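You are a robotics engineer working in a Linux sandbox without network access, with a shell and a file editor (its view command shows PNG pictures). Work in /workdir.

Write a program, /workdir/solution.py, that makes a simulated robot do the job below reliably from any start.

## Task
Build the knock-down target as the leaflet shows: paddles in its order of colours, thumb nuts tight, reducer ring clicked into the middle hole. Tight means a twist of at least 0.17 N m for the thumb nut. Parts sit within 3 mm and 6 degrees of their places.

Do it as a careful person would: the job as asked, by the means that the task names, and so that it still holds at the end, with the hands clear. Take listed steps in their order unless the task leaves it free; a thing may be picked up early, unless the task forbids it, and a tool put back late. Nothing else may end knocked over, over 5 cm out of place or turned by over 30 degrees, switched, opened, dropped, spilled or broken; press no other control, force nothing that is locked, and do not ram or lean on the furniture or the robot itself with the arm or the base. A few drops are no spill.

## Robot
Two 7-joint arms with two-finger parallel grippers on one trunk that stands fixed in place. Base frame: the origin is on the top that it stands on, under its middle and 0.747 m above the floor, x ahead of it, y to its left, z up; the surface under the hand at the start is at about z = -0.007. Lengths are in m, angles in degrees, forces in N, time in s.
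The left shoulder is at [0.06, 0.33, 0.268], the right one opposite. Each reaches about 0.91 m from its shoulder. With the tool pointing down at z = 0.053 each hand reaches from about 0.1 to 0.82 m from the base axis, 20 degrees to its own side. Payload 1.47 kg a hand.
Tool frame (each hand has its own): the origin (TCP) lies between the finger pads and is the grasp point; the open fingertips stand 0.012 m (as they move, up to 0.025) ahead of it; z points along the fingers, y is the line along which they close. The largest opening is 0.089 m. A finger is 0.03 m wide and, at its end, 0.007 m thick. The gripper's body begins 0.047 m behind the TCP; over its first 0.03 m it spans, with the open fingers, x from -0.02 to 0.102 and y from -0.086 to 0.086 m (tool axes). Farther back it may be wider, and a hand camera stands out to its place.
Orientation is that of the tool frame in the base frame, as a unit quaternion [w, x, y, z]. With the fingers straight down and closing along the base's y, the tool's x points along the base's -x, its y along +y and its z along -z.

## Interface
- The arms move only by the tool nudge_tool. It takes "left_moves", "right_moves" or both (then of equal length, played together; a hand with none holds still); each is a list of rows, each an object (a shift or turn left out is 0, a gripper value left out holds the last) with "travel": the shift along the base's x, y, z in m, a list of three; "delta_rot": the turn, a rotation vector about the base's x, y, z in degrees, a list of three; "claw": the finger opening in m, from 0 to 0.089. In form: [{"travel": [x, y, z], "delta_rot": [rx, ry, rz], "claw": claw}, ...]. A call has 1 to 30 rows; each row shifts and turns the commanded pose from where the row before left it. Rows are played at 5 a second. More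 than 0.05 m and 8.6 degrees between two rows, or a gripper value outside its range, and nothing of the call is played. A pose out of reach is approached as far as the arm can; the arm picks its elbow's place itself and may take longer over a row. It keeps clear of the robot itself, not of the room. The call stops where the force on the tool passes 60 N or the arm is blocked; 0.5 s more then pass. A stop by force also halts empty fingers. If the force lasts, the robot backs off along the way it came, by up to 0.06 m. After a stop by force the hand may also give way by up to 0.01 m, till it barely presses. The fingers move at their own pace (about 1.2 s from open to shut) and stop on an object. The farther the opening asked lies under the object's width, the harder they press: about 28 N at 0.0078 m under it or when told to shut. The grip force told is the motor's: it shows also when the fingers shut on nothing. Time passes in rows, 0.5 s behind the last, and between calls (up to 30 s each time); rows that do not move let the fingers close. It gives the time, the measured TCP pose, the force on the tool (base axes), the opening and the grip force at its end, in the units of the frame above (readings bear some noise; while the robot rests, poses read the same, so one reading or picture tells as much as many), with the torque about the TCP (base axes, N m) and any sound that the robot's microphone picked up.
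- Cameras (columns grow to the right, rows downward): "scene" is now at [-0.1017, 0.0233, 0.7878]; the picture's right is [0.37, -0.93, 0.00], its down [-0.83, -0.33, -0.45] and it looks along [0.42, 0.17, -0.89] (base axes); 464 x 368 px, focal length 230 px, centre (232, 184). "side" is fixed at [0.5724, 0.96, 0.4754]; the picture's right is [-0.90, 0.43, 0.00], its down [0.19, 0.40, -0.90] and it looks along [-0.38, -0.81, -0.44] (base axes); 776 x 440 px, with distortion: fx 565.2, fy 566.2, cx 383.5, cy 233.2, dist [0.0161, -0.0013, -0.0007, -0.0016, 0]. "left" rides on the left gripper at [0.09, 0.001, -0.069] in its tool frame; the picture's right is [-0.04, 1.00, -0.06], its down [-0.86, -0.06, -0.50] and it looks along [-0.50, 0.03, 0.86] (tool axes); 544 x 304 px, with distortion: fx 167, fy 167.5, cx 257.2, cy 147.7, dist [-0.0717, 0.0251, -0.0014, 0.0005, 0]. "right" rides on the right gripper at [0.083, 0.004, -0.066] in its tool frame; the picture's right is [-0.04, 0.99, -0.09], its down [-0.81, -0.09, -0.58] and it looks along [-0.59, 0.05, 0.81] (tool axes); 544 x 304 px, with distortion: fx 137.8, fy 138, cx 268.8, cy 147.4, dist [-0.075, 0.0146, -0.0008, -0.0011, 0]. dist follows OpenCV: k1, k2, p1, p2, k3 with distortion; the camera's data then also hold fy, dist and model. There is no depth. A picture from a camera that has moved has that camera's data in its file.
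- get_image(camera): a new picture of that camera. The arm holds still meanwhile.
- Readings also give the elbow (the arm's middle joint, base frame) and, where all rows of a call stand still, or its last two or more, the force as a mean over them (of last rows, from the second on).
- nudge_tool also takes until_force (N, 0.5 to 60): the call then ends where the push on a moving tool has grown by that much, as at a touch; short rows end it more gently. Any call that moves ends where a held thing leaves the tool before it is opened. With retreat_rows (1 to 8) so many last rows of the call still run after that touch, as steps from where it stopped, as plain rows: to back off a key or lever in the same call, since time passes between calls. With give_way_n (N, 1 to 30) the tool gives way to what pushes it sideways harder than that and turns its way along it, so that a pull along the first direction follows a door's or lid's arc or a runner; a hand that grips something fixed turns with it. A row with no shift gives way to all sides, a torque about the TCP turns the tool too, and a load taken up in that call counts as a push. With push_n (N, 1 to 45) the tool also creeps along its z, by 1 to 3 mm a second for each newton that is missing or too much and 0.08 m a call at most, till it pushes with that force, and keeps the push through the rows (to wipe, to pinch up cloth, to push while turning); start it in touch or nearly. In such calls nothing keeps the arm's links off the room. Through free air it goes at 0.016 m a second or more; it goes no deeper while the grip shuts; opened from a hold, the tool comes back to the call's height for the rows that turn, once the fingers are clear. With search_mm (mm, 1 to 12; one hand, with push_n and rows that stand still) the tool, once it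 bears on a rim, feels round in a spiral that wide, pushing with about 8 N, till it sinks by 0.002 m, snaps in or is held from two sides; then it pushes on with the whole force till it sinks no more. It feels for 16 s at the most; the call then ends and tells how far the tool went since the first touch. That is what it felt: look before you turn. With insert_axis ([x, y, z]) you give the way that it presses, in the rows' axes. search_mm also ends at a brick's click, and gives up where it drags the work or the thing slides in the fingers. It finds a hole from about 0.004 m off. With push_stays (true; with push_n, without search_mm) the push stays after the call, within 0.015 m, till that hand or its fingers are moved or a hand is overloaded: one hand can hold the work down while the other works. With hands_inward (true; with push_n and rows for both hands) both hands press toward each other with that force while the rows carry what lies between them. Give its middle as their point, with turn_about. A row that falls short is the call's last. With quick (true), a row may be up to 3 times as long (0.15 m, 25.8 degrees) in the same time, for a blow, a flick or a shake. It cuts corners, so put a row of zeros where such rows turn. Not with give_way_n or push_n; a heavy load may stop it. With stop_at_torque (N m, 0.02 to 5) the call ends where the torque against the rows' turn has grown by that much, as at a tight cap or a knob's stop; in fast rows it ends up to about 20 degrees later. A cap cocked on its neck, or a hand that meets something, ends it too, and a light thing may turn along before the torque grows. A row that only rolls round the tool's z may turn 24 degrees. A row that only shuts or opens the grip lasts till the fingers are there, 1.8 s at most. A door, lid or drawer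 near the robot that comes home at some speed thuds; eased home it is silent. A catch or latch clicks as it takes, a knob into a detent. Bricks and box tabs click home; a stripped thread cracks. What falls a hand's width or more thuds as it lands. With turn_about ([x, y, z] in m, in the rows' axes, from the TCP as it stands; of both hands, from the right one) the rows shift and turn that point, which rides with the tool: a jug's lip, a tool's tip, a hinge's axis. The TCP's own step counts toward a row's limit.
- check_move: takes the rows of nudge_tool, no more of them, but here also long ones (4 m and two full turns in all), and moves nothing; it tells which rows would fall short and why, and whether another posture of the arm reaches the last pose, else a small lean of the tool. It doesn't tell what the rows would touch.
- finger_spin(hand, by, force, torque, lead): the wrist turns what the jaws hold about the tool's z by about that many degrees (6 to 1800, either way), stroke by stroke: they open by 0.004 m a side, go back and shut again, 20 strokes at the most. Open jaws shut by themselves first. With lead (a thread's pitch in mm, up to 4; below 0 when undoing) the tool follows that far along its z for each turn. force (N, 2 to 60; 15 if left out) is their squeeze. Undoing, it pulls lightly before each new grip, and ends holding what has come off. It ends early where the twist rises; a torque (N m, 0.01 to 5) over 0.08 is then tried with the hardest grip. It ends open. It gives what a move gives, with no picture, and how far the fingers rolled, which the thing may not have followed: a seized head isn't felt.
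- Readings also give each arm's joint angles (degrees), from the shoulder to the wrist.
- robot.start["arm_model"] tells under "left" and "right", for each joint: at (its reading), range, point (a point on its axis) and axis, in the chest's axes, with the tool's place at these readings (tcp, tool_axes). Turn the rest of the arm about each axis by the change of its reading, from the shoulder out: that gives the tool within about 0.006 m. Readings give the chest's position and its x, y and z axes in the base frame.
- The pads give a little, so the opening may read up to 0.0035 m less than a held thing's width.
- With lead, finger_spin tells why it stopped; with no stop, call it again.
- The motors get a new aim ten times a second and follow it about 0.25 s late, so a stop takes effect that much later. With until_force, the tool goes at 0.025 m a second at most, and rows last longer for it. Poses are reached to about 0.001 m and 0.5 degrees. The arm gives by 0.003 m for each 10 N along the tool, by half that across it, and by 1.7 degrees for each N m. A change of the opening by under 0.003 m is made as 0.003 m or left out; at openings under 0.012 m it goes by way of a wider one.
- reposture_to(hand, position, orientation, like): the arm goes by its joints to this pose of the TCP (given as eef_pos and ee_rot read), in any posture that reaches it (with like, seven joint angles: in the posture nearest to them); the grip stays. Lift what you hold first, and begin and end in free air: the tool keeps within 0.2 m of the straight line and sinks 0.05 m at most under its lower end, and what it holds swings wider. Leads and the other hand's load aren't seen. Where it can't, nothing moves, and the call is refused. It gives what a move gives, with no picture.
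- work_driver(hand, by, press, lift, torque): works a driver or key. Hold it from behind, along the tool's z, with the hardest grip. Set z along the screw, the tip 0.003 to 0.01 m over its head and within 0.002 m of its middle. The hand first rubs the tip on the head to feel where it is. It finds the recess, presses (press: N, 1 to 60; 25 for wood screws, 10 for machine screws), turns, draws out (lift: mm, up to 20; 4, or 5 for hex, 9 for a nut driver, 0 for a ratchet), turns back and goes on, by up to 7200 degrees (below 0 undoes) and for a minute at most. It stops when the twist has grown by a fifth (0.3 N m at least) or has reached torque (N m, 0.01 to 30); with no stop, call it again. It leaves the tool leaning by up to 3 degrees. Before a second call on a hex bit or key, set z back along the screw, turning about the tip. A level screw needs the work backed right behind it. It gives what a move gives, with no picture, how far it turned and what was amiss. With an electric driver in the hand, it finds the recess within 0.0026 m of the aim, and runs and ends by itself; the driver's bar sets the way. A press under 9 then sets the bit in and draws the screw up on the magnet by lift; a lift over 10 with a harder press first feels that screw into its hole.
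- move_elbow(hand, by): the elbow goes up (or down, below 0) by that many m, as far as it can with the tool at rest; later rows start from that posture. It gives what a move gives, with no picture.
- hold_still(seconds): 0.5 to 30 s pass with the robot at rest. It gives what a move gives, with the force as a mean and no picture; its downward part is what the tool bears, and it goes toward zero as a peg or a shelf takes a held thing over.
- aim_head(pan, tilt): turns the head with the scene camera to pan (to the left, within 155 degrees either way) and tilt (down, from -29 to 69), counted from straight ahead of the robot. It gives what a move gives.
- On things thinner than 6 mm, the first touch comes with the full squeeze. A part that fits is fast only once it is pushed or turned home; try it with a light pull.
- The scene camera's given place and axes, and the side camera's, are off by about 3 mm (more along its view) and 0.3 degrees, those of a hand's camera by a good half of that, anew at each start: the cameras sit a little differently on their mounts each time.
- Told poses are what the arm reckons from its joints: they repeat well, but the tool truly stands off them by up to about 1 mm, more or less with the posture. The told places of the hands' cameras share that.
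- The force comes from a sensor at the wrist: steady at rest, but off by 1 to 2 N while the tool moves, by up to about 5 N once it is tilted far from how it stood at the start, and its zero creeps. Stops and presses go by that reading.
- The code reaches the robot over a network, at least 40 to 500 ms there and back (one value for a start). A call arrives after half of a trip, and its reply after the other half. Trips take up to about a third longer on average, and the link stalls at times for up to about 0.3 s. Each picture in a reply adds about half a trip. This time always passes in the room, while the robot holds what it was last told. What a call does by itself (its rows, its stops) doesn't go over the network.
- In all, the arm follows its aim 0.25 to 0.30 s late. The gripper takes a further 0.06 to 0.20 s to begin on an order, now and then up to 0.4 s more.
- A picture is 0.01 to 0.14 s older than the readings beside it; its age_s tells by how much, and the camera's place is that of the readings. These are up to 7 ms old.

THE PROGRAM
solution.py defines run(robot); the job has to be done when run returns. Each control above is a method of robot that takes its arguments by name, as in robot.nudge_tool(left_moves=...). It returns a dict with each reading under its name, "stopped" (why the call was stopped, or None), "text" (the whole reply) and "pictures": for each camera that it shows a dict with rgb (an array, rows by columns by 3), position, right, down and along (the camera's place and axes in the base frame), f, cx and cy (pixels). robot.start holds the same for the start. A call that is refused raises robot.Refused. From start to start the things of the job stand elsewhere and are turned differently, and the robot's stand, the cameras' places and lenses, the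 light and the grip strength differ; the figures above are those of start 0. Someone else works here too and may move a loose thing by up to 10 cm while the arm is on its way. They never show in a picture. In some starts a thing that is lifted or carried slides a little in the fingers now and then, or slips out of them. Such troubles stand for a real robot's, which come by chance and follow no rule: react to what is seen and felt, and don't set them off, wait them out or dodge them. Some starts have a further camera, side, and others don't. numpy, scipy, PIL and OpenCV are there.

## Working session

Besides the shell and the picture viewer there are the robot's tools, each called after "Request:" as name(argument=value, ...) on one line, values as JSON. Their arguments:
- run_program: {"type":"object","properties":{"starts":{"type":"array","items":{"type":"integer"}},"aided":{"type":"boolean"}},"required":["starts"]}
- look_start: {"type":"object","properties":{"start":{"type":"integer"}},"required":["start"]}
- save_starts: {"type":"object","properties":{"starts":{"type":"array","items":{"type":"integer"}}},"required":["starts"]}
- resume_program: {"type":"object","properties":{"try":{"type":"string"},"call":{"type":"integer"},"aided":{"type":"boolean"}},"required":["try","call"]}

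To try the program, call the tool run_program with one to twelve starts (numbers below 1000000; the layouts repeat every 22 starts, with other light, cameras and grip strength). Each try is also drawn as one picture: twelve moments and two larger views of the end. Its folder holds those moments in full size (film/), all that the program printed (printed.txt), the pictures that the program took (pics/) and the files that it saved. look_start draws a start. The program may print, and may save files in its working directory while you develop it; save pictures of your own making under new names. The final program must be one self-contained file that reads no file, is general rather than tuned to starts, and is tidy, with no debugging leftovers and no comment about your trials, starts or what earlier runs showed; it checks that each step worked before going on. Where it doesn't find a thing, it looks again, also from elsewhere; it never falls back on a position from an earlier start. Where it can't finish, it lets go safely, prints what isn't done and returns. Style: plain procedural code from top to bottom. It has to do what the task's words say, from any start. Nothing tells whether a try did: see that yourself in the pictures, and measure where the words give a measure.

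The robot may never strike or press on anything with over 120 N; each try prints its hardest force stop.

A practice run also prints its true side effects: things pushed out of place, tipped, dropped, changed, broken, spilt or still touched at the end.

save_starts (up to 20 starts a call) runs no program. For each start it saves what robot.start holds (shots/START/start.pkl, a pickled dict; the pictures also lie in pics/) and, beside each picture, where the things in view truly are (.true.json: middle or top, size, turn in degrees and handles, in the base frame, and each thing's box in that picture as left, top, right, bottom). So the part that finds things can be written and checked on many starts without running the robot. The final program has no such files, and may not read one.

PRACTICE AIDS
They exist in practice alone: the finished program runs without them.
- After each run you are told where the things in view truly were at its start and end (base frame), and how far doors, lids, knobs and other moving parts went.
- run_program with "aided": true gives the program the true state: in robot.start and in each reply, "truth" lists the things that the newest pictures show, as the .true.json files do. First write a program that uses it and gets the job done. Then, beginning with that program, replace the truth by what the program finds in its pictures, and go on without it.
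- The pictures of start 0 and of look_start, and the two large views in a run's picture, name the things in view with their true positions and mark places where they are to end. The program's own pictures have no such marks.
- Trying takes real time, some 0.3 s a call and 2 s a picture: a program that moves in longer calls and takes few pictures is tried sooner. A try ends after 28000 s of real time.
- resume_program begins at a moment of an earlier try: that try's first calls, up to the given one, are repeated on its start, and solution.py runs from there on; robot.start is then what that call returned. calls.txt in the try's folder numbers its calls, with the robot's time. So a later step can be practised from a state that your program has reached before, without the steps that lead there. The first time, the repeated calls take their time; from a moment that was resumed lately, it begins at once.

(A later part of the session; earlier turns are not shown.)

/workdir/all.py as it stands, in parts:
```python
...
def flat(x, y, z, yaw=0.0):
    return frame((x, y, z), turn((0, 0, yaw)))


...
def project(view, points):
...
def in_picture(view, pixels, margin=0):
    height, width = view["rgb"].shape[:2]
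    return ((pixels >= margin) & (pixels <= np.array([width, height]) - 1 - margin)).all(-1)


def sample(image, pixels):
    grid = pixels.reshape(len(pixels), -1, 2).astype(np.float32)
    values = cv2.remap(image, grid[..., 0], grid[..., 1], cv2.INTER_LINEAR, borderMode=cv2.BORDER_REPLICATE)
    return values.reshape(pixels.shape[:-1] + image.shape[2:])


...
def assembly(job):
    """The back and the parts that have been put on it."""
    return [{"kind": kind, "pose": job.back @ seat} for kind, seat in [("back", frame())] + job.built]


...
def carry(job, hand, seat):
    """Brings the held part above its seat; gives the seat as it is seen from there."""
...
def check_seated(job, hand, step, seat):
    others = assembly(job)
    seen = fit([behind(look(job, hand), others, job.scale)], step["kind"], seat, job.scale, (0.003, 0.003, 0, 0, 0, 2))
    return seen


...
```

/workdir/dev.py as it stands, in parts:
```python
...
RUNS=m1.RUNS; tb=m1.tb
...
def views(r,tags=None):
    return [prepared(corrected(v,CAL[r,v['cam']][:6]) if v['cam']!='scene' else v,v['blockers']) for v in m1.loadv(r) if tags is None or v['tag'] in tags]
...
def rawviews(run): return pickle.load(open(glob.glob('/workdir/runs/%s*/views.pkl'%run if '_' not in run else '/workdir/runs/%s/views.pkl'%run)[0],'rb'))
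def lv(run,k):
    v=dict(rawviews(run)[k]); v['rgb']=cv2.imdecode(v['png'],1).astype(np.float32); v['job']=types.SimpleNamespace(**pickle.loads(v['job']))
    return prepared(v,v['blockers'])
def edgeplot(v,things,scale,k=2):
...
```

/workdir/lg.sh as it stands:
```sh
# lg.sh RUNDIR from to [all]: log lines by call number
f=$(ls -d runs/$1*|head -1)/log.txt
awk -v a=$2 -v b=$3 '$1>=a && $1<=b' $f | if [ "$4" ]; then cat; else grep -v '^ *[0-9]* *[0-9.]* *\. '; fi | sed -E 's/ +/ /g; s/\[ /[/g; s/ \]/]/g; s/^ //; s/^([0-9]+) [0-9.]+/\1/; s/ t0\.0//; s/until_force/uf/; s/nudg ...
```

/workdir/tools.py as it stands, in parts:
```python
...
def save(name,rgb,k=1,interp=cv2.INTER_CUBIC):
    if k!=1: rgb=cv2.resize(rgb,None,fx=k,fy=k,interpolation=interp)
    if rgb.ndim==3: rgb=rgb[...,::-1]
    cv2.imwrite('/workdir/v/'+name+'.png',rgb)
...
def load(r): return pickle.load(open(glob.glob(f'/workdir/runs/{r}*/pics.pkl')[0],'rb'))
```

```bash
cd /workdir && sh lg.sh 019_start0 0 2000 | grep -E "screw_down|check_seated.*nut"; W=150 sh lg.sh 019_start0 590 626 all | grep '^[0-9]* \. ' | sed 's/stop_at_torque: 0.08/SAT/' | head -34; echo; W=150 sh lg.sh 019_start0 738 775 all| grep '^[0-9]* \. '| sed 's/stop_at_torque: 0.08/SAT/' | head -24
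```

```text
555 > screw_down left
613 > check_seated left nut (53, -108, 47)
641 > screw_down left
709 > check_seated left nut (-53, -108, 47)
738 > screw_down left
969 !!! screw_down the left arm stopped: stopped in row 1 (left hand): the arm was blocked (upper arm on something outside); the commanded pose is now the measured one
590 . l 1 [355. 94.6 75.5] y111.1 t0.3 F [0.2, -0.2, -0.1] M [0.04, 0.03, -0.01] g 0.0333 0.0 
591 . l 1 [355.4 93.5 75.4] y111.6 t0.3 F [0.2, 0.0, -0.3] M [0.02, 0.02, -0.01] g 0.0333 0.1 
592 . l 1 [355.1 93.2 75.5] y111.6 t0.3 F [-0.9, -1.0, 0.2] M [0.01, 0.08, -0.01] g 0.0227 25.1 
593 . l 14 SAT [355.3 93.9 75.] y171.4 t0.3 F [1.2, -1.3, -0.2] M [0.08, 0.07, -0.02] g 0.0227 25.0 
594 . l 1 [355.3 93.9 74.9] y171.4 t0.3 F [0.3, 0.0, -0.1] M [0.02, 0.04, -0.01] g 0.0329 0.0 
595 . l 1 [355.4 93.9 74.9] y171.4 t0.3 F [0.2, 0.0, -0.1] M [0.01, 0.02, -0.01] g 0.0329 0.1 
596 . l 14 [354.8 94.3 75.3] y111.6 F [0.3, 0.1, 0.1] M [0.01, 0.03, -0.01] g 0.0329 0.0 
597 . l 1 [354.7 94.1 74.5] y111.4 F [0.1, 0.0, -0.2] M [0.02, 0.01, -0.02] g 0.0329 0.1 
598 . l 1 [354.8 94. 74.5] y111.4 F [0.4, -0.1, 0.0] M [0.03, 0.01, -0.01] g 0.0234 26.9 
599 . l 14 SAT [354.7 93.7 74.] y171.1 F [0.0, 0.1, -0.2] M [0.01, 0.02, -0.02] g 0.0234 27.5 
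600 . l 1 [354.7 93.7 74.] y171.1 F [0.2, -0.1, -0.1] M [0.04, 0.02, -0.02] g 0.0336 0.2 
601 . l 1 [354.7 93.7 74.] y171.1 F [0.1, -0.2, -0.1] M [0.05, 0.01, -0.01] g 0.0336 0.1 
602 . l 14 [355. 93.8 74.5] y111.5 t0.2 F [0.4, -0.2, -0.3] M [0.04, 0.05, -0.02] g 0.0336 0.1 
603 . l 1 [355. 93.8 74.4] y111.2 t0.2 F [0.3, -0.1, -0.2] M [0.04, 0.05, -0.02] g 0.0336 0.1 
604 . l 1 [354.8 93.9 74.3] y111.2 t0.3 F [-0.1, -0.8, -0.2] M [0.04, 0.08, -0.02] g 0.0241 25.8 
605 . l 14 SAT [354.9 94. 74.3] y92.9 t0.3 F [0.3, -0.4, -0.2] M [0.07, 0.03, -0.09] g 0.0241 26.3 stopped in row 3 (left hand): the 
606 . l 1 [354.9 94. 74.3] y91.5 t0.3 F [0.4, -0.2, -0.1] M [0.03, 0.06, 0.09] g 0.0241 26.7 
607 . l 1 [354.9 94. 74.3] y89.4 t0.3 F [0.4, -0.1, 0.1] M [0.0, 0.04, 0.12] g 0.0241 26.3 
608 . l 1 [354.9 94. 74.3] y87.4 t0.3 F [0.3, 0.4, 0.5] M [-0.01, 0.06, 0.16] g 0.0241 26.4 
609 . l 1 [355. 94. 74.3] y85.4 t0.3 F [0.3, -0.2, -0.1] M [-0.03, 0.05, 0.15] g 0.0241 26.2 
610 . l 1 [355. 94. 74.2] y83.5 t0.3 F [0.1, -0.1, 0.1] M [0.05, 0.01, 0.13] g 0.0241 26.6 
611 . l 1 [355. 94. 74.2] y81.5 t0.4 F [0.1, 0.0, 0.4] M [0.05, 0.07, 0.25] g 0.0241 25.9 
612 . l 1 [354.9 94. 74.2] y80.8 t0.4 F [0.3, -0.3, 0.0] M [0.07, 0.03, -0.01] g 0.0333 0.0 
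613 . l 5 [354.7 94.4 165.] y80.8 t0.3 F [0.4, 0.0, -0.1] M [-0.01, 0.05, -0.02] g 0.0333 0.0 
616 . l 1 [354.7 93.9 170.1] y80.9 t0.4 F [0.2, 0.0, -0.1] M [0.01, 0.02, -0.02] g 0.0333 0.1 
617 . l 14 [305. 199.1 189.4] y-28.2 t0.2 F [0.3, 0.0, -0.2] M [0.01, 0.04, -0.01] g 0.0333 0.0 
618 . repos l 0 [305.1 199. 190.6] y-28.1 t0.1 F [0.2, -0.2, 0.1] M [0.04, 0.03, -0.02] g 0.0333 0.1 
624 . l 1 [304.9 199.1 190.4] y-28.1 t0.3 F [0.2, 0.0, 0.0] M [0.01, 0.02, -0.02] g 0.07 0.0 
625 . l 18 [402.8 116.4 178.8] y-164.9 t0.2 F [0.1, -0.1, -0.1] M [0.02, 0.01, -0.02] g 0.07 0.1 
626 . l 2 [402.2 116. 114.6] y-164.9 F [0.1, -0.4, 0.4] M [0.07, 0.01, -0.01] g 0.07 0.1 

738 . l 3 push_n: 8, search_mm: 4 [264.8 294.5 74.1] y-60.8 t0.3 F [-0.1, 0.2, 0.6] M [0.02, 0.04, -0.02] g 0.0227 27.0 TRUE [265. 294.] y94.0 t2 z[0.
739 . l 1 [264.9 294.4 74.1] y-60.8 t0.3 F [0.2, -0.1, -0.5] M [0.03, 0.04, -0.01] g 0.0336 0.1 
742 . l 1 [258.2 300.4 74.1] y-59.0 t0.3 F [0.3, -0.2, -0.4] M [0.04, 0.04, 0.0] g 0.0336 0.1 
743 . l 10 [259. 301.9 74.1] y141.9 t0.4 F [1.9, 3.0, -0.6] M [0.08, -0.06, -0.07] g 0.0343 1.4 
744 . l 1 [259.3 301.1 74.1] y141.7 t0.1 F [3.1, 3.7, -1.3] M [0.1, -0.03, -0.09] g 0.0347 2.4 
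745 . l 1 [258.1 301.5 74.3] y141.7 F [3.2, 3.7, -1.1] M [0.14, -0.02, -0.09] g 0.0347 3.0 
746 . l 1 [258.1 301.5 74.3] y141.7 F [3.1, 3.6, -1.0] M [0.14, -0.03, -0.08] g 0.0347 2.5 
747 . l 1 [257.7 300.5 74.2] y141.5 t0.1 F [1.8, 2.0, -0.5] M [0.1, 0.03, -0.04] g 0.0273 27.8 
748 . l 14 SAT [257.2 299.3 74.2] y86.7 t0.4 F [0.2, -0.2, -0.6] M [0.05, 0.03, -0.01] g 0.0231 24.4 stopped in row 4 (left hand): th
749 . l 1 [257.4 299.1 74.2] y84.7 t0.2 F [0.3, -0.3, -0.6] M [0.06, 0.03, -0.02] g 0.0231 24.0 
750 . l 1 [257.4 299.1 74.2] y82.7 t0.2 F [-0.1, 0.0, -0.1] M [0.06, 0.01, -0.01] g 0.0231 24.2 
751 . l 1 [257.4 299.1 74.1] y80.7 t0.2 F [0.4, -0.1, -0.1] M [0.05, 0.04, -0.02] g 0.0231 23.8 
752 . l 1 [257.2 299. 74.2] y79.0 t0.4 F [-0.6, -0.7, 0.1] M [0.04, 0.02, 0.0] g 0.0231 23.7 
753 . l 1 [257. 298.9 74.3] y77.1 t0.6 F [-4.4, -3.4, 1.7] M [0.03, 0.04, 0.12] g 0.0231 24.0 
754 . l 1 [256.8 298.8 74.4] y75.0 t0.6 F [-2.9, -5.7, 1.0] M [-0.05, 0.1, 0.1] g 0.0231 24.3 
755 . l 1 [256.9 298.7 74.5] y73.2 t0.7 F [-2.5, -6.0, 0.7] M [-0.07, 0.09, 0.1] g 0.0231 24.2 
756 . l 1 [257.1 298.9 74.6] y71.0 t0.8 F [-2.3, -5.8, 0.4] M [-0.09, 0.06, 0.1] g 0.0231 24.1 
757 . l 1 [257.1 298.9 74.5] y71.0 t0.8 F [0.2, -0.3, -0.6] M [0.03, 0.02, -0.02] g 0.0333 0.1 
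758 . l 3 [259. 301.3 74.4] y86.7 t0.6 F [0.0, -0.4, -0.2] M [0.07, 0.01, -0.02] g 0.0333 0.2 
759 . l 3 [259.1 301.3 74.3] y141.5 t0.5 F [0.0, 0.0, 0.0] M [0.03, 0.01, -0.02] g 0.0333 0.1 
760 . l 1 [258.8 301.3 74.2] y141.4 F [0.1, 0.0, -0.2] M [0.02, 0.02, -0.01] g 0.0333 0.1 
761 . l 1 [257.7 300.9 74.1] y141.4 F [0.2, 0.0, -0.2] M [0.02, 0.01, -0.01] g 0.0333 0.0 
762 . l 1 [257.7 300.9 74.] y141.8 F [0.2, 0.1, -0.3] M [0.01, 0.02, -0.01] g 0.0333 0.1 
763 . l 1 [257.8 300.9 74.1] y141.8 F [0.3, 0.1, 0.0] M [0.02, 0.02, -0.02] g 0.0224 22.9 
```

```bash
cd /workdir && W=175 sh lg.sh 019_start0 700 738 all | sed 's/stop_at_torque: 0.08/SAT/' | grep -v "look\|> " | grep -v "^72[0-9] \. "| grep -v "fit nut sup 0.[0-4]"; python - <<'E'
from dev import *
R=rawviews('019_start0'); ims=[]
for k,v in enumerate(R):
    if 700<v['n']<740 or 1001<=v['n']<=1003:
        v=lv('019_start0',k); j=v['job']
        ims.append(edgeplot(v,[t for t in assembly(j) if t['kind']=='plate'],j.scale,2)[:480,200:900])
save('a',mosaic(ims,3),.7)
E
```

```text
700 . l 1 [252.6 96.9 74.6] y99.3 t0.2 F [0.2, -0.2, -0.3] M [0.04, 0.02, -0.02] g 0.0336 0.1 
701 . l 1 [252.1 96.5 75.5] y99.2 t0.5 F [-3.4, 0.2, 3.2] M [0.09, 0.14, 0.12] g 0.0241 26.0 
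702 . l 14 SAT [252.5 95.8 75.7] y98.2 t0.3 F [-1.0, -2.6, 0.0] M [0.21, -0.35, -0.17] g 0.0231 23.9 stopped in row 2 (left hand): the torque grew by the amou
703 . l 1 [252.4 95.9 75.7] y97.2 t0.3 F [0.4, -3.2, -0.3] M [0.02, 0.03, 0.17] g 0.0231 23.9 
704 . l 1 [252.4 96.2 75.7] y94.9 t0.6 F [0.3, -3.6, -0.3] M [-0.08, -0.02, 0.1] g 0.0227 22.7 
705 . l 1 [252.3 96.3 75.7] y92.9 t0.4 F [-0.2, -3.4, -0.3] M [-0.01, 0.07, 0.12] g 0.0227 23.0 
706 . l 1 [252.2 96.6 75.7] y91.1 t0.4 F [-0.4, -0.1, 0.1] M [0.07, -0.02, 0.15] g 0.0224 22.8 
707 . l 1 [252.2 96.6 75.7] y89.0 t0.3 F [1.2, -0.3, -0.1] M [0.04, 0.21, 0.29] g 0.0224 22.4 
708 . l 1 [252.2 96.6 75.6] y88.2 t0.3 F [0.1, -0.4, -0.2] M [0.08, 0.01, -0.02] g 0.0336 0.0 
709 . l 5 [251.9 96.6 166.3] y88.2 t0.3 F [0.1, -0.1, -0.6] M [0.03, 0.02, -0.02] g 0.0336 0.1 
711 = fit nut sup 0.88 d [-0.9 0.1 0.] r[0. 0. 0.] at [251.8 96.7 45.5] y-150.8 TRUE [252. 97.] y65.0 t0 z[0.037, 0.053]
712 . l 1 [252.5 96.9 169.8] y88.2 t0.3 F [0.3, -0.1, -0.5] M [0.03, 0.04, -0.02] g 0.0336 0.2 
713 . l 15 [304.9 199.6 189.6] y-28.0 t0.3 F [0.2, -0.1, 0.0] M [0.02, 0.03, -0.02] g 0.0336 0.1 
714 . repos l 0 [305.4 199.8 189.7] y-27.8 t0.4 F [0.0, -0.2, -0.3] M [0.04, 0.01, -0.02] g 0.0336 0.0 
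717 = plan left grasp [400.3 291. 29.3] y0.0 release [255.6 304.5 74.8] y-60.8 t0.0 checks 5
719 = fit plate sup 0.96 d [1. -0.1 0.] r[0. 0. 0.] at [306.3 199.1 42.6] y-0.6 TRUE [306. 199.] y-91.0 t0 z[0.035, 0.057]
724 = fit nut sup 0.52 d [-0. 0.3 0.] r[0. 0. 0.] at [400.3 291.2 0.] y0.0 TRUE [400. 291.] y153.0 t0 z[-0.007, 0.008]
724 = fit nut sup 0.64 d [0. 0.1 0.] r[0. 0. 0.] at [404.3 213.1 0.] y0.0 TRUE [404. 213.] y-141.0 t0 z[-0.007, 0.008]
724 = find_parts nut [0.64 , 0.60 ]
730 = fit nut sup 1.00 d [-2.5 -0. -1.5] r[0. -0.5 -0.] at [397.7 291.5 -1.5] y0.2 t0.5 TRUE [401. 291.] y154.0 t0 z[-0.007, 0.008]
730 = seen_in_hand sup 1.00 [-2.5 0. 1.5] r[-0. 0.5 -0.] exp [400.3 291.5 0.] y0.2 TRUE [401. 291.] y154.0 t0 z[-0.007, 0.008]
731 . l 5 [399.6 291.3 114.9] y0.1 t0.1 F [0.4, -0.1, -0.9] M [0.03, 0.06, -0.02] g 0.0227 27.4 TRUE [400. 291.] y154.0 t0 z[0.078, 0.094]
732 . l 8 [256.8 303. 113.6] y-60.7 t0.2 F [0.5, -0.1, -0.7] M [0.05, 0.07, -0.02] g 0.0227 27.1 TRUE [257. 303.] y93.0 t0 z[0.077, 0.093]
734 = fit nut sup 1.00 d [-0.9 1.7 -1.2] r[-0.4 -0.2 0.] at [256.3 304.7 83.3] y-60.6 t0.8 TRUE [257. 303.] y93.0 t0 z[0.077, 0.093]
734 = seen_in_hand sup 1.00 [-1.9 -0. 1.2] r[0. 0.4 -0.] exp [257.2 303. 84.5] y-60.6 t0.3 TRUE [257. 303.] y93.0 t0 z[0.077, 0.093]
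734 = fit plate sup 0.55 d [0.7 2. 0.] r[0. 0. -0.2] at [307. 201. 42.6] y-0.8 TRUE [306. 199.] y-91.0 t0 z[0.035, 0.057]
735 . l 5 uf: 6 [258.4 300.7 91.3] y-60.6 t0.3 F [0.1, -0.1, -0.6] M [0.03, 0.02, -0.02] g 0.0227 27.4 TRUE [258. 300.] y93.0 t0 z[0.055, 0.07]
736 . l 1 [258.2 300.4 88.8] y-60.7 t0.5 F [0.1, -0.2, -0.8] M [0.04, 0.02, -0.02] g 0.0227 27.4 TRUE [258. 300.] y93.0 t0 z[0.052, 0.068]
737 . l 10 uf: 6 [258.7 300.4 85.6] y-61.1 t0.5 F [0.0, -0.2, 0.3] M [0.04, 0.03, -0.01] g 0.0227 26.6 TRUE [259. 300.] y93.0 t0 z[0.049, 0.064] stopped in row 6 (left hand): 
737 = height_above 10.7
738 . l 3 push_n: 8, search_mm: 4 [264.8 294.5 74.1] y-60.8 t0.3 F [-0.1, 0.2, 0.6] M [0.02, 0.04, -0.02] g 0.0227 27.0 TRUE [265. 294.] y94.0 t2 z[0.037, 0.054] the left tool
738 = height_above -0.8
```

View /workdir/v/a.png

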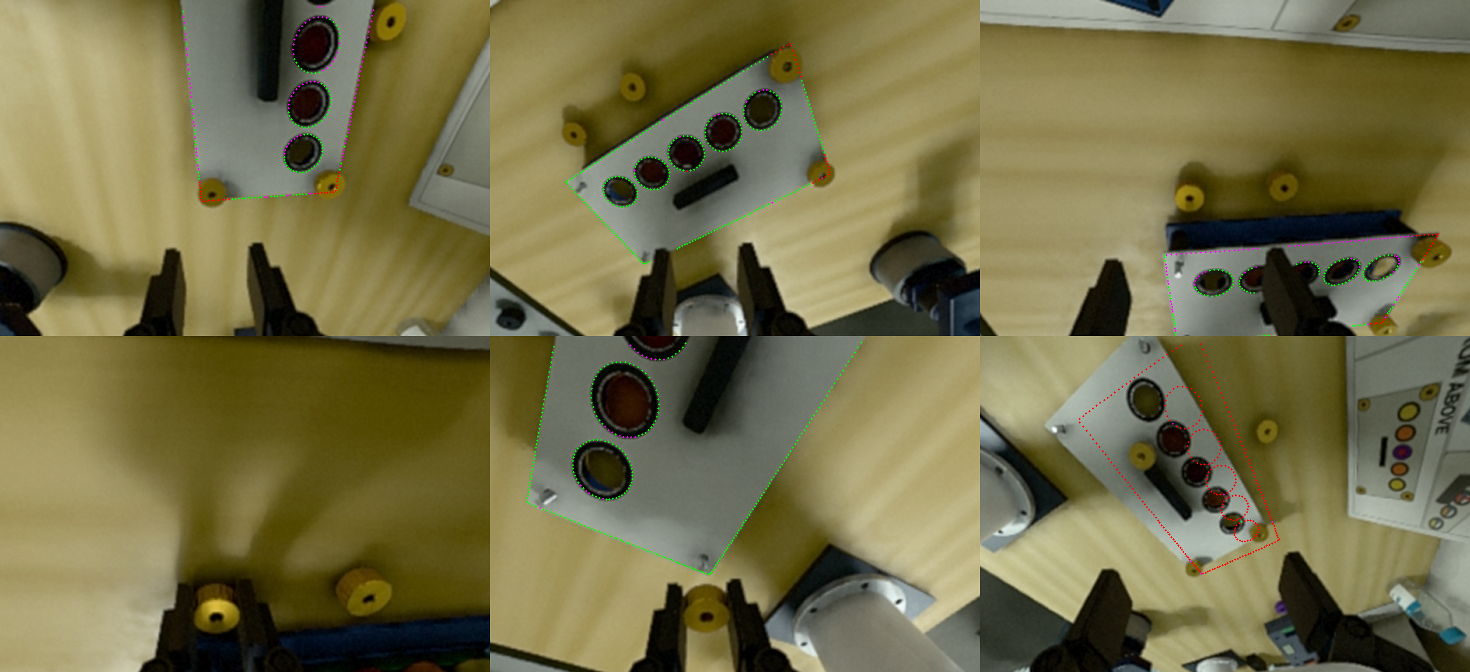

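```bash
cd /workdir && python - <<'E'
from dev import *
R=rawviews('019_start0')
print([(v['n'],round(np.linalg.det(pickle.loads(v['job'])['back']),4)) for v in R if 500<v['n']<740][::2])
E
cat runs/017_start1/printed.txt | cut -c1-170 | sed -n '15,36p'; grep -c . runs/016_start1/printed.txt;  cat runs/015_start1/printed.txt | cut -c1-260 | tail -12
```

```text
[(505, np.float64(1.0)), (516, np.float64(1.0)), (527, np.float64(1.0)), (540, np.float64(0.9998)), (550, np.float64(0.9998)), (623, np.float64(0.9993)), (634, np.float64(0.9979)), (711, np.float64(0.9935)), (724, np.float64(0.9805)), (734, np.float64(0.9805))]
spin t 192.4 B [ 55.6  114.31  78.2 ]  F [-2.9, -2.1, 0.9] M [0.02, -0.05, -0.02] g 0.0264 27.2  []
-115.06645295621452 [(-87.0, [0.297, 0.21, 0.025]), (-115.0, [0.348, 0.326, 0.052])]
spin t 200.1 B [ 55.79 114.1   76.5 ]  F [-4.5, -2.0, 1.6] M [-0.01, -0.1, 0.01] g 0.026 27.8  []
-115.16314884266576 [(-87.0, [0.297, 0.21, 0.025]), (14.0, [0.348, 0.326, 0.052])]
spin t 207.9 B [ 55.78 113.8   75.7 ]  F [-1.1, 0.8, 0.2] M [0.12, -0.06, -0.28] g 0.0244 19.8 stopped in row 10 (left hand): the torque grew by the amount asked; th []
-70.46275308382178 [(-87.0, [0.297, 0.21, 0.025]), (176.0, [0.348, 0.326, 0.051])]
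-72.4 0.27 [0.2, -1.3, -0.2] [] [(-87.0, [0.297, 0.21, 0.025]), (176.0, [0.348, 0.326, 0.051])]
-75.3 0.38 [-0.2, -1.8, 0.3] [] [(-87.0, [0.297, 0.21, 0.025]), (175.0, [0.348, 0.326, 0.051])]
-78.6 0.34 [-0.1, -0.9, -0.2] [] [(-87.0, [0.297, 0.21, 0.025]), (174.0, [0.348, 0.326, 0.051])]
-81.4 0.31 [0.2, -0.9, 0.0] [] [(-87.0, [0.297, 0.21, 0.025]), (174.0, [0.348, 0.326, 0.051])]
-84.3 0.3 [-0.4, -0.5, -0.1] [] [(-87.0, [0.297, 0.21, 0.025]), (174.0, [0.348, 0.326, 0.051])]
-87.6 0.26 [1.6, -0.5, 0.0] [] [(-87.0, [0.297, 0.21, 0.025]), (173.0, [0.348, 0.326, 0.051])]
-90.4 0.31 [1.4, -0.1, -1.0] [] [(-87.0, [0.297, 0.21, 0.025]), (173.0, [0.348, 0.326, 0.051])]
-93.8 0.26 [-0.3, -0.1, -0.1] [] [(-87.0, [0.297, 0.21, 0.025]), (173.0, [0.348, 0.326, 0.051])]
-96.5 0.34 [1.5, 0.4, -2.2] [] [(-87.0, [0.297, 0.21, 0.025]), (173.0, [0.348, 0.326, 0.051])]
-99.7 0.29 [1.1, 0.3, -1.1] [] [(-87.0, [0.297, 0.21, 0.025]), (172.0, [0.348, 0.326, 0.051])]
-102.5 0.29 [2.3, 2.6, -4.0] [] [(-87.0, [0.297, 0.21, 0.025]), (172.0, [0.348, 0.326, 0.051])]
-105.5 0.24 [2.1, 0.0, -4.2] [] [(-87.0, [0.297, 0.21, 0.025]), (172.0, [0.348, 0.326, 0.051])]
-108.6 0.16 [2.0, 0.4, -3.9] [] [(-87.0, [0.297, 0.21, 0.025]), (172.0, [0.348, 0.326, 0.051])]
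-111.6 0.14 [1.4, 3.0, -3.8] [] [(-87.0, [0.297, 0.21, 0.025]), (172.0, [0.348, 0.326, 0.051])]
-114.9 0.05 [-2.1, 2.0, 0.1] [] [(-87.0, [0.297, 0.21, 0.025]), (172.0, [0.348, 0.326, 0.051])]
-118.2 0.02 [-2.5, -1.1, -0.5] [] [(-87.0, [0.297, 0.21, 0.025]), (172.0, [0.348, 0.326, 0.051])]
48
[('target back', [-0.006, 0.055], -87.0, [0.297, 0.21, 0.025]), ('thumb nut', [0.048, 0.065], 173.0, [0.348, 0.326, 0.056])]
spin t 180.0 B [ 55.69 114.01  82.7 ]  F [-0.1, 0.0, -0.1] M [0.0, -0.01, 0.0] g 0.0392 0.0  ['fingers rolled: 360.0', 'strokes: 3']
[('target back', [-0.006, 0.055], -87.0, [0.297, 0.21, 0.025]), ('thumb nut', [0.047, 0.064], 172.0, [0.348, 0.326, 0.055])]
spin t 209.2 B [ 55.5  114.22  81.4 ]  F [-0.2, -0.4, -0.1] M [0.07, -0.02, 0.0] g 0.0392 0.0  ['fingers rolled: 360.0', 'strokes: 3']
[('target back', [-0.006, 0.055], -87.0, [0.297, 0.21, 0.025]), ('thumb nut', [0.046, 0.063], 171.0, [0.348, 0.326, 0.054])]
spin t 238.5 B [ 55.2  114.33  79.8 ]  F [0.1, -0.3, 0.0] M [0.04, 0.01, 0.0] g 0.0388 0.1  ['fingers rolled: 360.0', 'strokes: 3']
[('target back', [-0.006, 0.055], -87.0, [0.297, 0.21, 0.025]), ('thumb nut', [0.045, 0.062], 169.0, [0.348, 0.326, 0.053])]
spin t 267.5 B [ 55.31 114.43  78.8 ]  F [-0.2, -0.2, 0.0] M [0.03, -0.03, 0.0] g 0.0388 0.0  ['fingers rolled: 360.0', 'strokes: 3']
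[('target back', [-0.006, 0.055], -87.0, [0.297, 0.21, 0.025]), ('thumb nut', [0.044, 0.061], 167.0, [0.348, 0.326, 0.052])]
spin t 304.8 B [ 55.72 114.71  77.7 ]  F [0.0, -0.3, 0.1] M [0.04, 0.01, 0.0] g 0.0388 0.1 the twist at the wrist rose to the torque asked for ['fingers rolled: 325.0', 'strokes: 4', 'stopped: the twist at the wrist rose to the torque asked for']
[('target back', [-0.006, 0.055], -87.0, [0.297, 0.21, 0.025]), ('thumb nut', [0.043, 0.06], 172.0, [0.348, 0.326, 0.051])]
['stopped', 'text', 'clock', 'left_eef_pos', 'left_ee_rot', 'left_ft_force', 'left_mean force', 'left_ft_torque', 'left_finger_gap', 'left_grip_force', 'left_joint angles', 'left_elbow', 'right_eef_pos', 'right_ee_rot', 'right_ft_force', 'right_mean force', 'r
```

```bash
cd /workdir && for s in 2 5; do W=400 sh lg.sh 019_start$s 0 780 all | grep -A7 -B1 "torque grew" | grep '\. [lr] ' | sed -E 's/stop_at_torque: 0.08/SAT/; s/\[[0-9. ]*\] y/y/; s/ t0\.[0-9]//; s/\(left hand.*//' | head -19; done;  sh lg.sh 019_start7 0 600 | tail -8;  W=230 sh lg.sh 019_start5 760 767 all | grep '\. [lr]';  W=230 sh lg.sh 019_start5 135 141 all | grep -v "sup 0.[0-4]"
```

```text
555 . l 1 y110.5 F [-1.1, 0.4, 0.3] M [-0.06, -0.12, -0.02] g 0.0264 26.5 stops so far: 1, the hardest at 60 N
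556 . l 14 SAT y-29.5 F [0.1, -0.3, 0.1] M [0.06, -0.22, -0.07] g 0.0264 26.5 stops so far: 1, the hardest at 60 N stopped in row 8 
557 . l 1 y-31.4 F [-0.1, 0.1, 0.3] M [-0.11, -0.1, 0.05] g 0.0264 26.8 stops so far: 1, the hardest at 60 N
558 . l 1 y-33.5 F [-1.5, -0.1, 1.2] M [0.0, -0.04, -0.05] g 0.0264 27.0 stops so far: 1, the hardest at 60 N
559 . l 1 y-35.4 F [-1.2, -0.2, 1.0] M [-0.15, 0.01, -0.07] g 0.0264 26.8 stops so far: 1, the hardest at 60 N
560 . l 1 y-37.3 F [0.3, -0.5, 0.4] M [0.12, -0.13, 0.13] g 0.0264 26.8 stops so far: 1, the hardest at 60 N
561 . l 1 y-39.3 F [-0.6, -0.4, 0.0] M [0.2, -0.22, 0.07] g 0.0264 26.5 stops so far: 1, the hardest at 60 N
562 . l 1 y-41.1 F [-0.5, 0.3, 0.5] M [-0.2, 0.0, 0.09] g 0.0264 27.6 stops so far: 1, the hardest at 60 N
563 . l 1 y-43.1 F [-0.8, 0.0, 0.7] M [-0.04, -0.04, 0.05] g 0.0264 26.7 stops so far: 1, the hardest at 60 N
571 . l 1 y110.6 F [-1.5, -0.1, 0.6] M [0.0, -0.03, -0.06] g 0.0252 25.0 stops so far: 1, the hardest at 60 N
572 . l 14 SAT y110.0 F [-1.5, -0.2, 0.3] M [0.01, -0.15, -0.28] g 0.0248 24.1 stops so far: 1, the hardest at 60 N stopped in row 2 
573 . l 1 y109.0 F [-0.7, -0.6, 0.0] M [-0.03, -0.07, 0.36] g 0.0244 23.5 stops so far: 1, the hardest at 60 N
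574 . l 1 y108.4 F [-0.4, 0.2, 0.0] M [-0.02, -0.08, -0.02] g 0.036 0.0 stops so far: 1, the hardest at 60 N
575 . l 5 y108.4 F [-0.4, 0.1, 0.8] M [0.0, -0.08, -0.01] g 0.036 0.0 stops so far: 1, the hardest at 60 N
647 . l 1 y98.1 F [-0.4, -0.6, 0.7] M [0.06, -0.11, 0.0] g 0.026 25.8 stops so far: 1, the hardest at 60 N
648 . l 14 SAT y-43.6 F [-1.4, -0.4, 0.5] M [0.13, -0.24, -0.03] g 0.0248 23.6 stops so far: 1, the hardest at 60 N stopped in row 8 
649 . l 1 y-45.8 F [-0.8, -0.5, 0.4] M [0.06, -0.15, 0.04] g 0.0248 23.2 stops so far: 1, the hardest at 60 N
650 . l 1 y-47.6 F [-0.6, 0.1, 0.6] M [0.18, -0.26, 0.06] g 0.0248 23.2 stops so far: 1, the hardest at 60 N
651 . l 1 y-49.9 F [-1.2, -0.7, 1.2] M [0.21, -0.16, -0.04] g 0.0248 23.4 stops so far: 1, the hardest at 60 N
737 . l 1 y120.1 F [-3.4, -2.4, 1.8] M [0.07, -0.01, -0.01] g 0.0241 26.2 
738 . l 14 SAT y-25.2 F [-0.4, -0.9, 0.0] M [0.25, -0.14, -0.03] g 0.0241 26.1 stopped in row 8 
739 . l 1 y-27.0 F [-0.5, -1.5, 0.1] M [-0.08, 0.09, 0.02] g 0.0241 26.0 
740 . l 1 y-28.7 F [0.0, -1.3, 0.3] M [-0.04, 0.14, 0.02] g 0.0241 26.2 
741 . l 1 y-30.6 F [0.9, -0.5, 0.5] M [0.08, 0.2, 0.22] g 0.0241 25.8 
742 . l 1 y-31.3 F [0.2, -0.7, 0.0] M [0.09, 0.02, -0.01] g 0.0333 0.0 
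743 . l 5 y-31.3 F [0.1, -0.7, -0.1] M [0.1, 0.0, -0.01] g 0.0333 0.0 
487 > ready left
487 > park right
598 = plan None checks 208
598 !!! mount no hand can bring the spacer to its place
598 > back_off
599 > survey
599 > ready right
599 > park left
760 . l 13 uf: 6 [410.2 207.1 48.7] y0.2 t0.1 F [-0.1, -0.4, 0.0] M [0.05, -0.03, -0.01] g 0.0333 0.1 
761 . l 7 uf: 6 [410.1 207.1 29.8] y-0.3 t0.2 F [-0.3, -0.5, 0.2] M [0.08, -0.05, -0.01] g 0.0333 0.1 
762 . l 1 [410.2 207.2 29.9] y-0.3 t0.2 F [-0.2, -0.3, 0.4] M [0.06, -0.06, -0.01] g 0.0229 21.7 
765 . l 5 [410.3 206.7 115.] y-0.3 t0.2 F [-0.2, -0.5, -0.6] M [0.07, -0.04, -0.01] g 0.0229 21.7 TRUE [410. 207.] y-157.0 t0 z[0.081, 0.096]
766 . l 6 [287.9 135.1 114.9] y38.5 t0.4 F [-0.1, -0.6, 0.4] M [0.08, -0.03, -0.01] g 0.0141 0.1 TRUE [340. 169.] y-145.0 t49 z[0.023, 0.057] stopped in row 6 (left hand): the held thing left the tool
767 . l 1 [287.9 135. 114.9] y38.6 t0.3 F [-0.3, -0.5, 0.1] M [0.07, -0.06, 0.0] g 0.0218 0.0 
135 . l 2 [271.8 44.7 112.9] y-3.7 t0.4 F [-0.1, 0.1, 0.0] M [-0.01, -0.01, 0.0] g 0.0699 0.1 
137 = look #24
137 = fit paddle sup 0.76 d [-2.5 -0.7 0.] r[0. 0. -3.7] at [279.3 43.1 0.] y-3.7 TRUE [280. 44.] y-94.0 t0 z[-0.004, 0.005]
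137 = fit paddle sup 0.75 d [1.1 0.9 0.] r[0. 0. -2.3] at [244.9 -61.3 0.] y7.7 TRUE [245. -61.] y-83.0 t0 z[-0.004, 0.005]
137 = fit paddle sup 0.55 d [0.5 3. 0.] r[0. 0. -1.7] at [392.3 70.8 0.] y-141.7 TRUE [396. 65.] y114.0 t0 z[-0.004, 0.005]
137 = find_parts paddle [0.77 yellow, 0.71 yellow]
138 . l 1 [271.9 44. 112.6] y-3.6 t0.1 F [0.1, -0.5, -0.1] M [0.07, 0.01, 0.0] g 0.0226 0.0 
139 . l 14 uf: 6 [272. 43.3 46.8] y-3.6 t0.1 F [0.1, -0.1, 0.1] M [0.01, 0.01, 0.01] g 0.0226 0.0 
140 . l 7 uf: 6 [272.2 43. 35.2] y-3.6 t0.2 F [-0.1, 0.0, 1.2] M [0.01, -0.01, 0.0] g 0.0226 0.1 stopped in row 7 (left hand): TOUCH
140 !!! pick the fingers do not get down beside the paddle
140 > back_off
141 . l 1 [271.4 42.8 35.4] y-3.6 t0.1 F [0.2, -0.5, -0.2] M [0.08, 0.02, 0.0] g 0.0303 0.2 
```

```bash
cd /workdir
cat > st.py <<'E'
import sys,glob,re
for f in sorted(glob.glob('/workdir/runs/%s*/log.txt'%sys.argv[1])):
    print(f.split('/')[-2],end=': ')
    for blk in re.split(r'\n(?=.*> mount )',open(f).read())[1:]:
        kind=re.search(r'mount (\w+)',blk)[1]; h=re.search(r'= plan (\w)',blk)
        hs=re.findall(r'height_above (\S+)',blk); s=re.search(r'first touch: \[(.*?)\]',blk)
        e=re.search(r'!!! (\w+)',blk)
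        print(kind[:3]+(h[1].upper() if h else ''),*( [hs[0]] if hs and not s else []),*(['(%s>%s d%s)'%(hs[0],hs[-1],','.join('%.1f'%(float(x)*1e3) for x in s[1].split(',')[:2]))] if s else []),*(['!'+e[1]] if e else []),end='; ')
    print()
E
python st.py 019; grep -m1 -n "hardest" runs/019_start2/log.txt | cut -c1-60; n=$(grep -m1 "hardest" runs/019_start2/log.txt | awk '{print $1}'); W=260 sh lg.sh 019_start2 $((n-2)) $((n+1)) all | grep '\. [lr]'; sh lg.sh 019_start5 141 170 | grep "fit paddle sup 0.[6-9]" | cut -c1-140 | head -5
```

```text
019_start0: strR -0.0; padL -0.0; padL (5.3>4.2 d-0.3,-3.3); padL 0.0; padL -0.0; padL -0.0; barL 0.6; spaL 14.7; spaL 14.5; spaR 14.6; spaR 14.6; plaL -0.1; nutL 3.6; nutL 3.7; nutL (10.7>-0.8 d4.9,-6.3) !screw_down; nutR !mount; nutR !mount; nutR !mount; nutR !mount; nutR !mount; 
019_start2: strL 0.0; padL 0.7; padL -0.3; padL 0.7; padL 0.1; padL 0.2; barL 1.0; spaL 16.4; spaL 15.9; spaR 16.2; spaL 16.3; plaL 0.1; nutL 4.8; nutL 4.9; nutL (12.0>7.0 d11.6,2.5) !screw_down; nutL !mount; nutL !mount; nutL !mount; nutL !mount; nutL !mount; 
019_start5: strL 0.6; padL !pick; padL -0.1; padL (4.5>3.5 d-1.9,1.0); padL 0.1; padL -0.0; padL -0.0; barL 0.4; spaL 14.9; spaR (34.8>0.1 d0.1,-1.6); spaR 14.6; spaR 14.0; plaL -0.2; nutL (10.3>5.4 d-2.0,-0.2); nutL !carry; nutL (10.6>5.5 d-3.8,3.5); nutL !mount; nutL !mount; nutN !mount; nutL !mount; nutL !mount; nutL !mount; 
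019_start7: strL -0.1; padL -0.1; padL 0.1; padL (3.4>-0.2 d-0.8,0.1); padL -0.1; padL -0.1; barL -0.1; spaL (33.3>-0.3 d-0.7,-1.1); spaR 13.6; spaN !mount; spaN !mount; spaN !mount; spaN !mount; spaN !mount; spaN !mount; 
35:  34   66.8     . nudge l 26 {'until_force': 5} [319.1 16
32 . l 1 [319.8 168. 90.3] y-87.4 t0.1 F [0.0, 0.1, 0.2] M [-0.01, 0.0, 0.0] g 0.0 20.0 
33 . l 10 uf: 8 [319.8 168. 40.8] y-87.4 t0.1 F [-0.1, 0.2, 0.3] M [-0.03, -0.01, 0.0] g 0.0 20.2 
34 . l 26 uf: 5 [319.1 168.3 27.7] y-87.4 t0.3 F [-0.6, 0.1, 0.2] M [-0.01, -0.07, 0.0] g 0.008 0.6 stops so far: 1, the hardest at 60 N stopped in row 17 (left hand): the force on the tool passed its limit at 60 N (the readings are from after the stop)
35 . l 4 [318.5 167.8 169.4] y-87.4 t0.2 F [0.0, 0.6, 0.3] M [-0.09, -0.01, 0.0] g 0.0 0.0 stops so far: 1, the hardest at 60 N
166 = fit paddle sup 0.78 d [0.1 0.6 0.] r[0. 0. 3.2] at [256.1 -159.4 0.] y-126.8 TRUE [257. -160.] y144.0 t0 z[-0.004, 0.005]
166 = fit paddle sup 0.74 d [2.1 1.2 0.] r[0. 0. 3.8] at [396.1 65.2 0.] y-156.2 TRUE [396. 65.] y114.0 t0 z[-0.004, 0.005]
166 = fit paddle sup 0.72 d [-1.7 -1.1 0.] r[0. 0. -2.2] at [244.3 -61.1 0.] y7.8 TRUE [245. -61.] y-83.0 t0 z[-0.004, 0.005]
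166 = fit paddle sup 0.70 d [-2.7 0.6 0.] r[0. 0. -3.3] at [231.3 18.6 0.] y-3.3 TRUE [232. 18.] y-94.0 t0 z[-0.004, 0.005]
166 = fit paddle sup 0.90 d [0.9 -0.5 0.] r[0. 0. 2.9] at [136.9 83.5 0.] y42.9 TRUE [136. 83.] y-47.0 t0 z[-0.004, 0.005]
```

```bash
cd /workdir && cat > st2.py <<'E'
import sys,glob,re,collections,numpy as np
np.set_printoptions(suppress=True,precision=2,linewidth=170)
D=collections.defaultdict(list)
num=lambda s:np.array(s.split(),float)
for f in sorted(glob.glob('/workdir/runs/%s*/log.txt'%sys.argv[1])):
    for blk in re.split(r'\n(?=.*> mount )',open(f).read())[1:]:
        kind=re.search(r'mount (\w+)',blk)[1]
        S=re.findall(r'(\d+) +\S+ += seen_in_hand sup (\S+) \[(.*?)\] r\[(.*?)\] exp \[(.*?)\].*TRUE \[(.*?)\] y\S+ t(\S+) z\[(.*?),(.*?)\]',blk)
        if len(S)==2:
            d=num(S[1][2])-num(S[0][2]); r=num(S[1][3])[1]-num(S[0][3])[1]
            tz=[(float(s[7])+float(s[8]))*500-num(s[4])[2] for s in S]; txy=[num(s[5])-num(s[4])[:2] for s in S]
            if int(S[1][6])>1 or abs(tz[1]-tz[0])>1.5: print('SLIDE',f.split('/')[-2],S[1][0],kind,'seen',d[[0,2]],round(r,1),'true',txy[1]-txy[0],round(tz[1]-tz[0],1),S[1][6])
            else: D['inhand',kind].append((float(S[0][1]),float(S[1][1]),abs(d[0]),abs(d[2]),abs(r)))
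        m=re.search(r'> check_seated.*?= fit \w+ sup (\S+) d \[(.*?)\] r\[(.*?)\]',blk,re.S)
        if m: D['seated',kind].append((float(m[1]),np.linalg.norm(num(m[2])),abs(num(m[3])[2])))
        m=re.search(r'> carry.*?= fit (?:back|plate) sup (\S+) d \[(\S* *\S+ +\S+) +0\. *\].*?> insert',blk,re.S)
        if m: D['hovertrack',kind].append((float(m[1]),np.linalg.norm(num(m[2]))))
for k in sorted(D): a=np.array(D[k]); print(*k,len(a),'min',a.min(0),'med',np.median(a,0),'max',a.max(0))
E
python st2.py 019; cat > t4.py <<'E'
from dev import *
ims=[]
for r in RUNS:
    th=[t for t in pickle.load(open(r+'/found.pkl','rb')) if t['kind']=='ring'][0]; c=th['pose'][:3,3]+[0,0,.008]
    V=[v for v in views(r,['close','survey','calib']) if in_picture(v,project(v,c),20) and sample(v['clear'],project(v,c[None]))[0]>.5]
    v=max(V,key=lambda v:v['lens'][0,0]*np.linalg.norm((c-v['eye'])[:2])/np.linalg.norm(c-v['eye'])**2.5)
    w=int(.06*v['lens'][0,0]/np.linalg.norm(c-v['eye']))
    ims.append(cv2.resize(cv2.getRectSubPix((255*(v['rgb']/255)**.6).astype(np.uint8),(w,w),tuple(project(v,c))),(150,150),interpolation=cv2.INTER_CUBIC))
save('a',mosaic(ims,7))
E
python t4.py
```

```text
SLIDE 019_start0 178 paddle seen [-0.1  2.2] -1.9 true [ 0.5 -0.3] -3.0 4
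SLIDE 019_start0 550 nut seen [ 0.1 -0.5] 0.1 true [  5.8 -35.4] -85.0 0
SLIDE 019_start2 503 nut seen [-0.9  1.6] 1.1 true [63.2  9.4] -85.0 0
SLIDE 019_start5 224 paddle seen [0.8 1.7] -1.4 true [-1.3  0.3] -2.3 4
SLIDE 019_start5 665 nut seen [ 0.2 -0.3] 0.1 true [64.2 25.2] -84.3 0
SLIDE 019_start7 212 paddle seen [0.8 0.3] 0.3 true [ 0.3 -0.1] -1.8 2
hovertrack bar 4 min [0.93 0.3 ] med [0.94 0.52] max [0.97 0.85]
hovertrack nut 8 min [0.55 0.5 ] med [0.82 0.86] max [0.96 2.12]
hovertrack paddle 20 min [0.77 0.14] med [0.87 0.43] max [0.93 0.82]
hovertrack plate 3 min [0. 0.] med [0. 0.] max [0. 0.]
hovertrack spacer 14 min [0.88 0.14] med [0.96 0.74] max [1.   1.21]
hovertrack strip 4 min [0.76 0.  ] med [0.92 0.22] max [0.95 0.28]
inhand bar 4 min [0.66 0.62 0.   0.5  0.  ] med [0.88 0.72 0.65 1.6  1.25] max [1.   0.86 1.5  4.7  4.6 ]
inhand nut 5 min [0.38 0.91 0.1  0.3  0.1 ] med [0.88 0.97 0.4  0.4  0.3 ] max [1.  1.  2.5 0.8 0.5]
inhand paddle 17 min [0.55 0.64 0.1  0.   0.  ] med [0.72 0.85 0.6  0.3  0.7 ] max [0.98 1.   3.8  1.4  2.6 ]
inhand plate 3 min [0.7  0.87 0.1  0.2  0.2 ] med [0.83 0.88 0.1  0.5  0.3 ] max [0.91 0.97 0.2  1.3  0.4 ]
inhand spacer 14 min [0.12 0.55 0.1  0.   0.  ] med [1.   0.88 0.4  0.1  0.2 ] max [1.  1.  0.7 0.3 0.5]
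inhand strip 4 min [0.68 0.79 0.   0.1  0.1 ] med [0.79 0.82 0.25 0.25 0.5 ] max [0.92 0.98 0.3  1.   1.3 ]
seated bar 4 min [0.97 0.64 0.  ] med [0.99 0.71 0.05] max [1.   0.76 0.3 ]
seated nut 6 min [0.58 0.54 0.  ] med [0.89 0.91 0.  ] max [0.94 1.94 0.  ]
seated paddle 20 min [0.87 0.3  0.  ] med [0.94 0.7  0.2 ] max [1.   3.67 1.5 ]
seated plate 3 min [0.98 0.54 0.1 ] med [0.99 0.64 0.2 ] max [0.99 0.67 0.3 ]
seated spacer 14 min [0.38 0.1  0.  ] med [0.73 0.61 0.  ] max [0.88 1.22 0.  ]
seated strip 4 min [0.94 0.14 0.  ] med [0.98 0.97 0.25] max [0.99 1.5  0.3 ]
```

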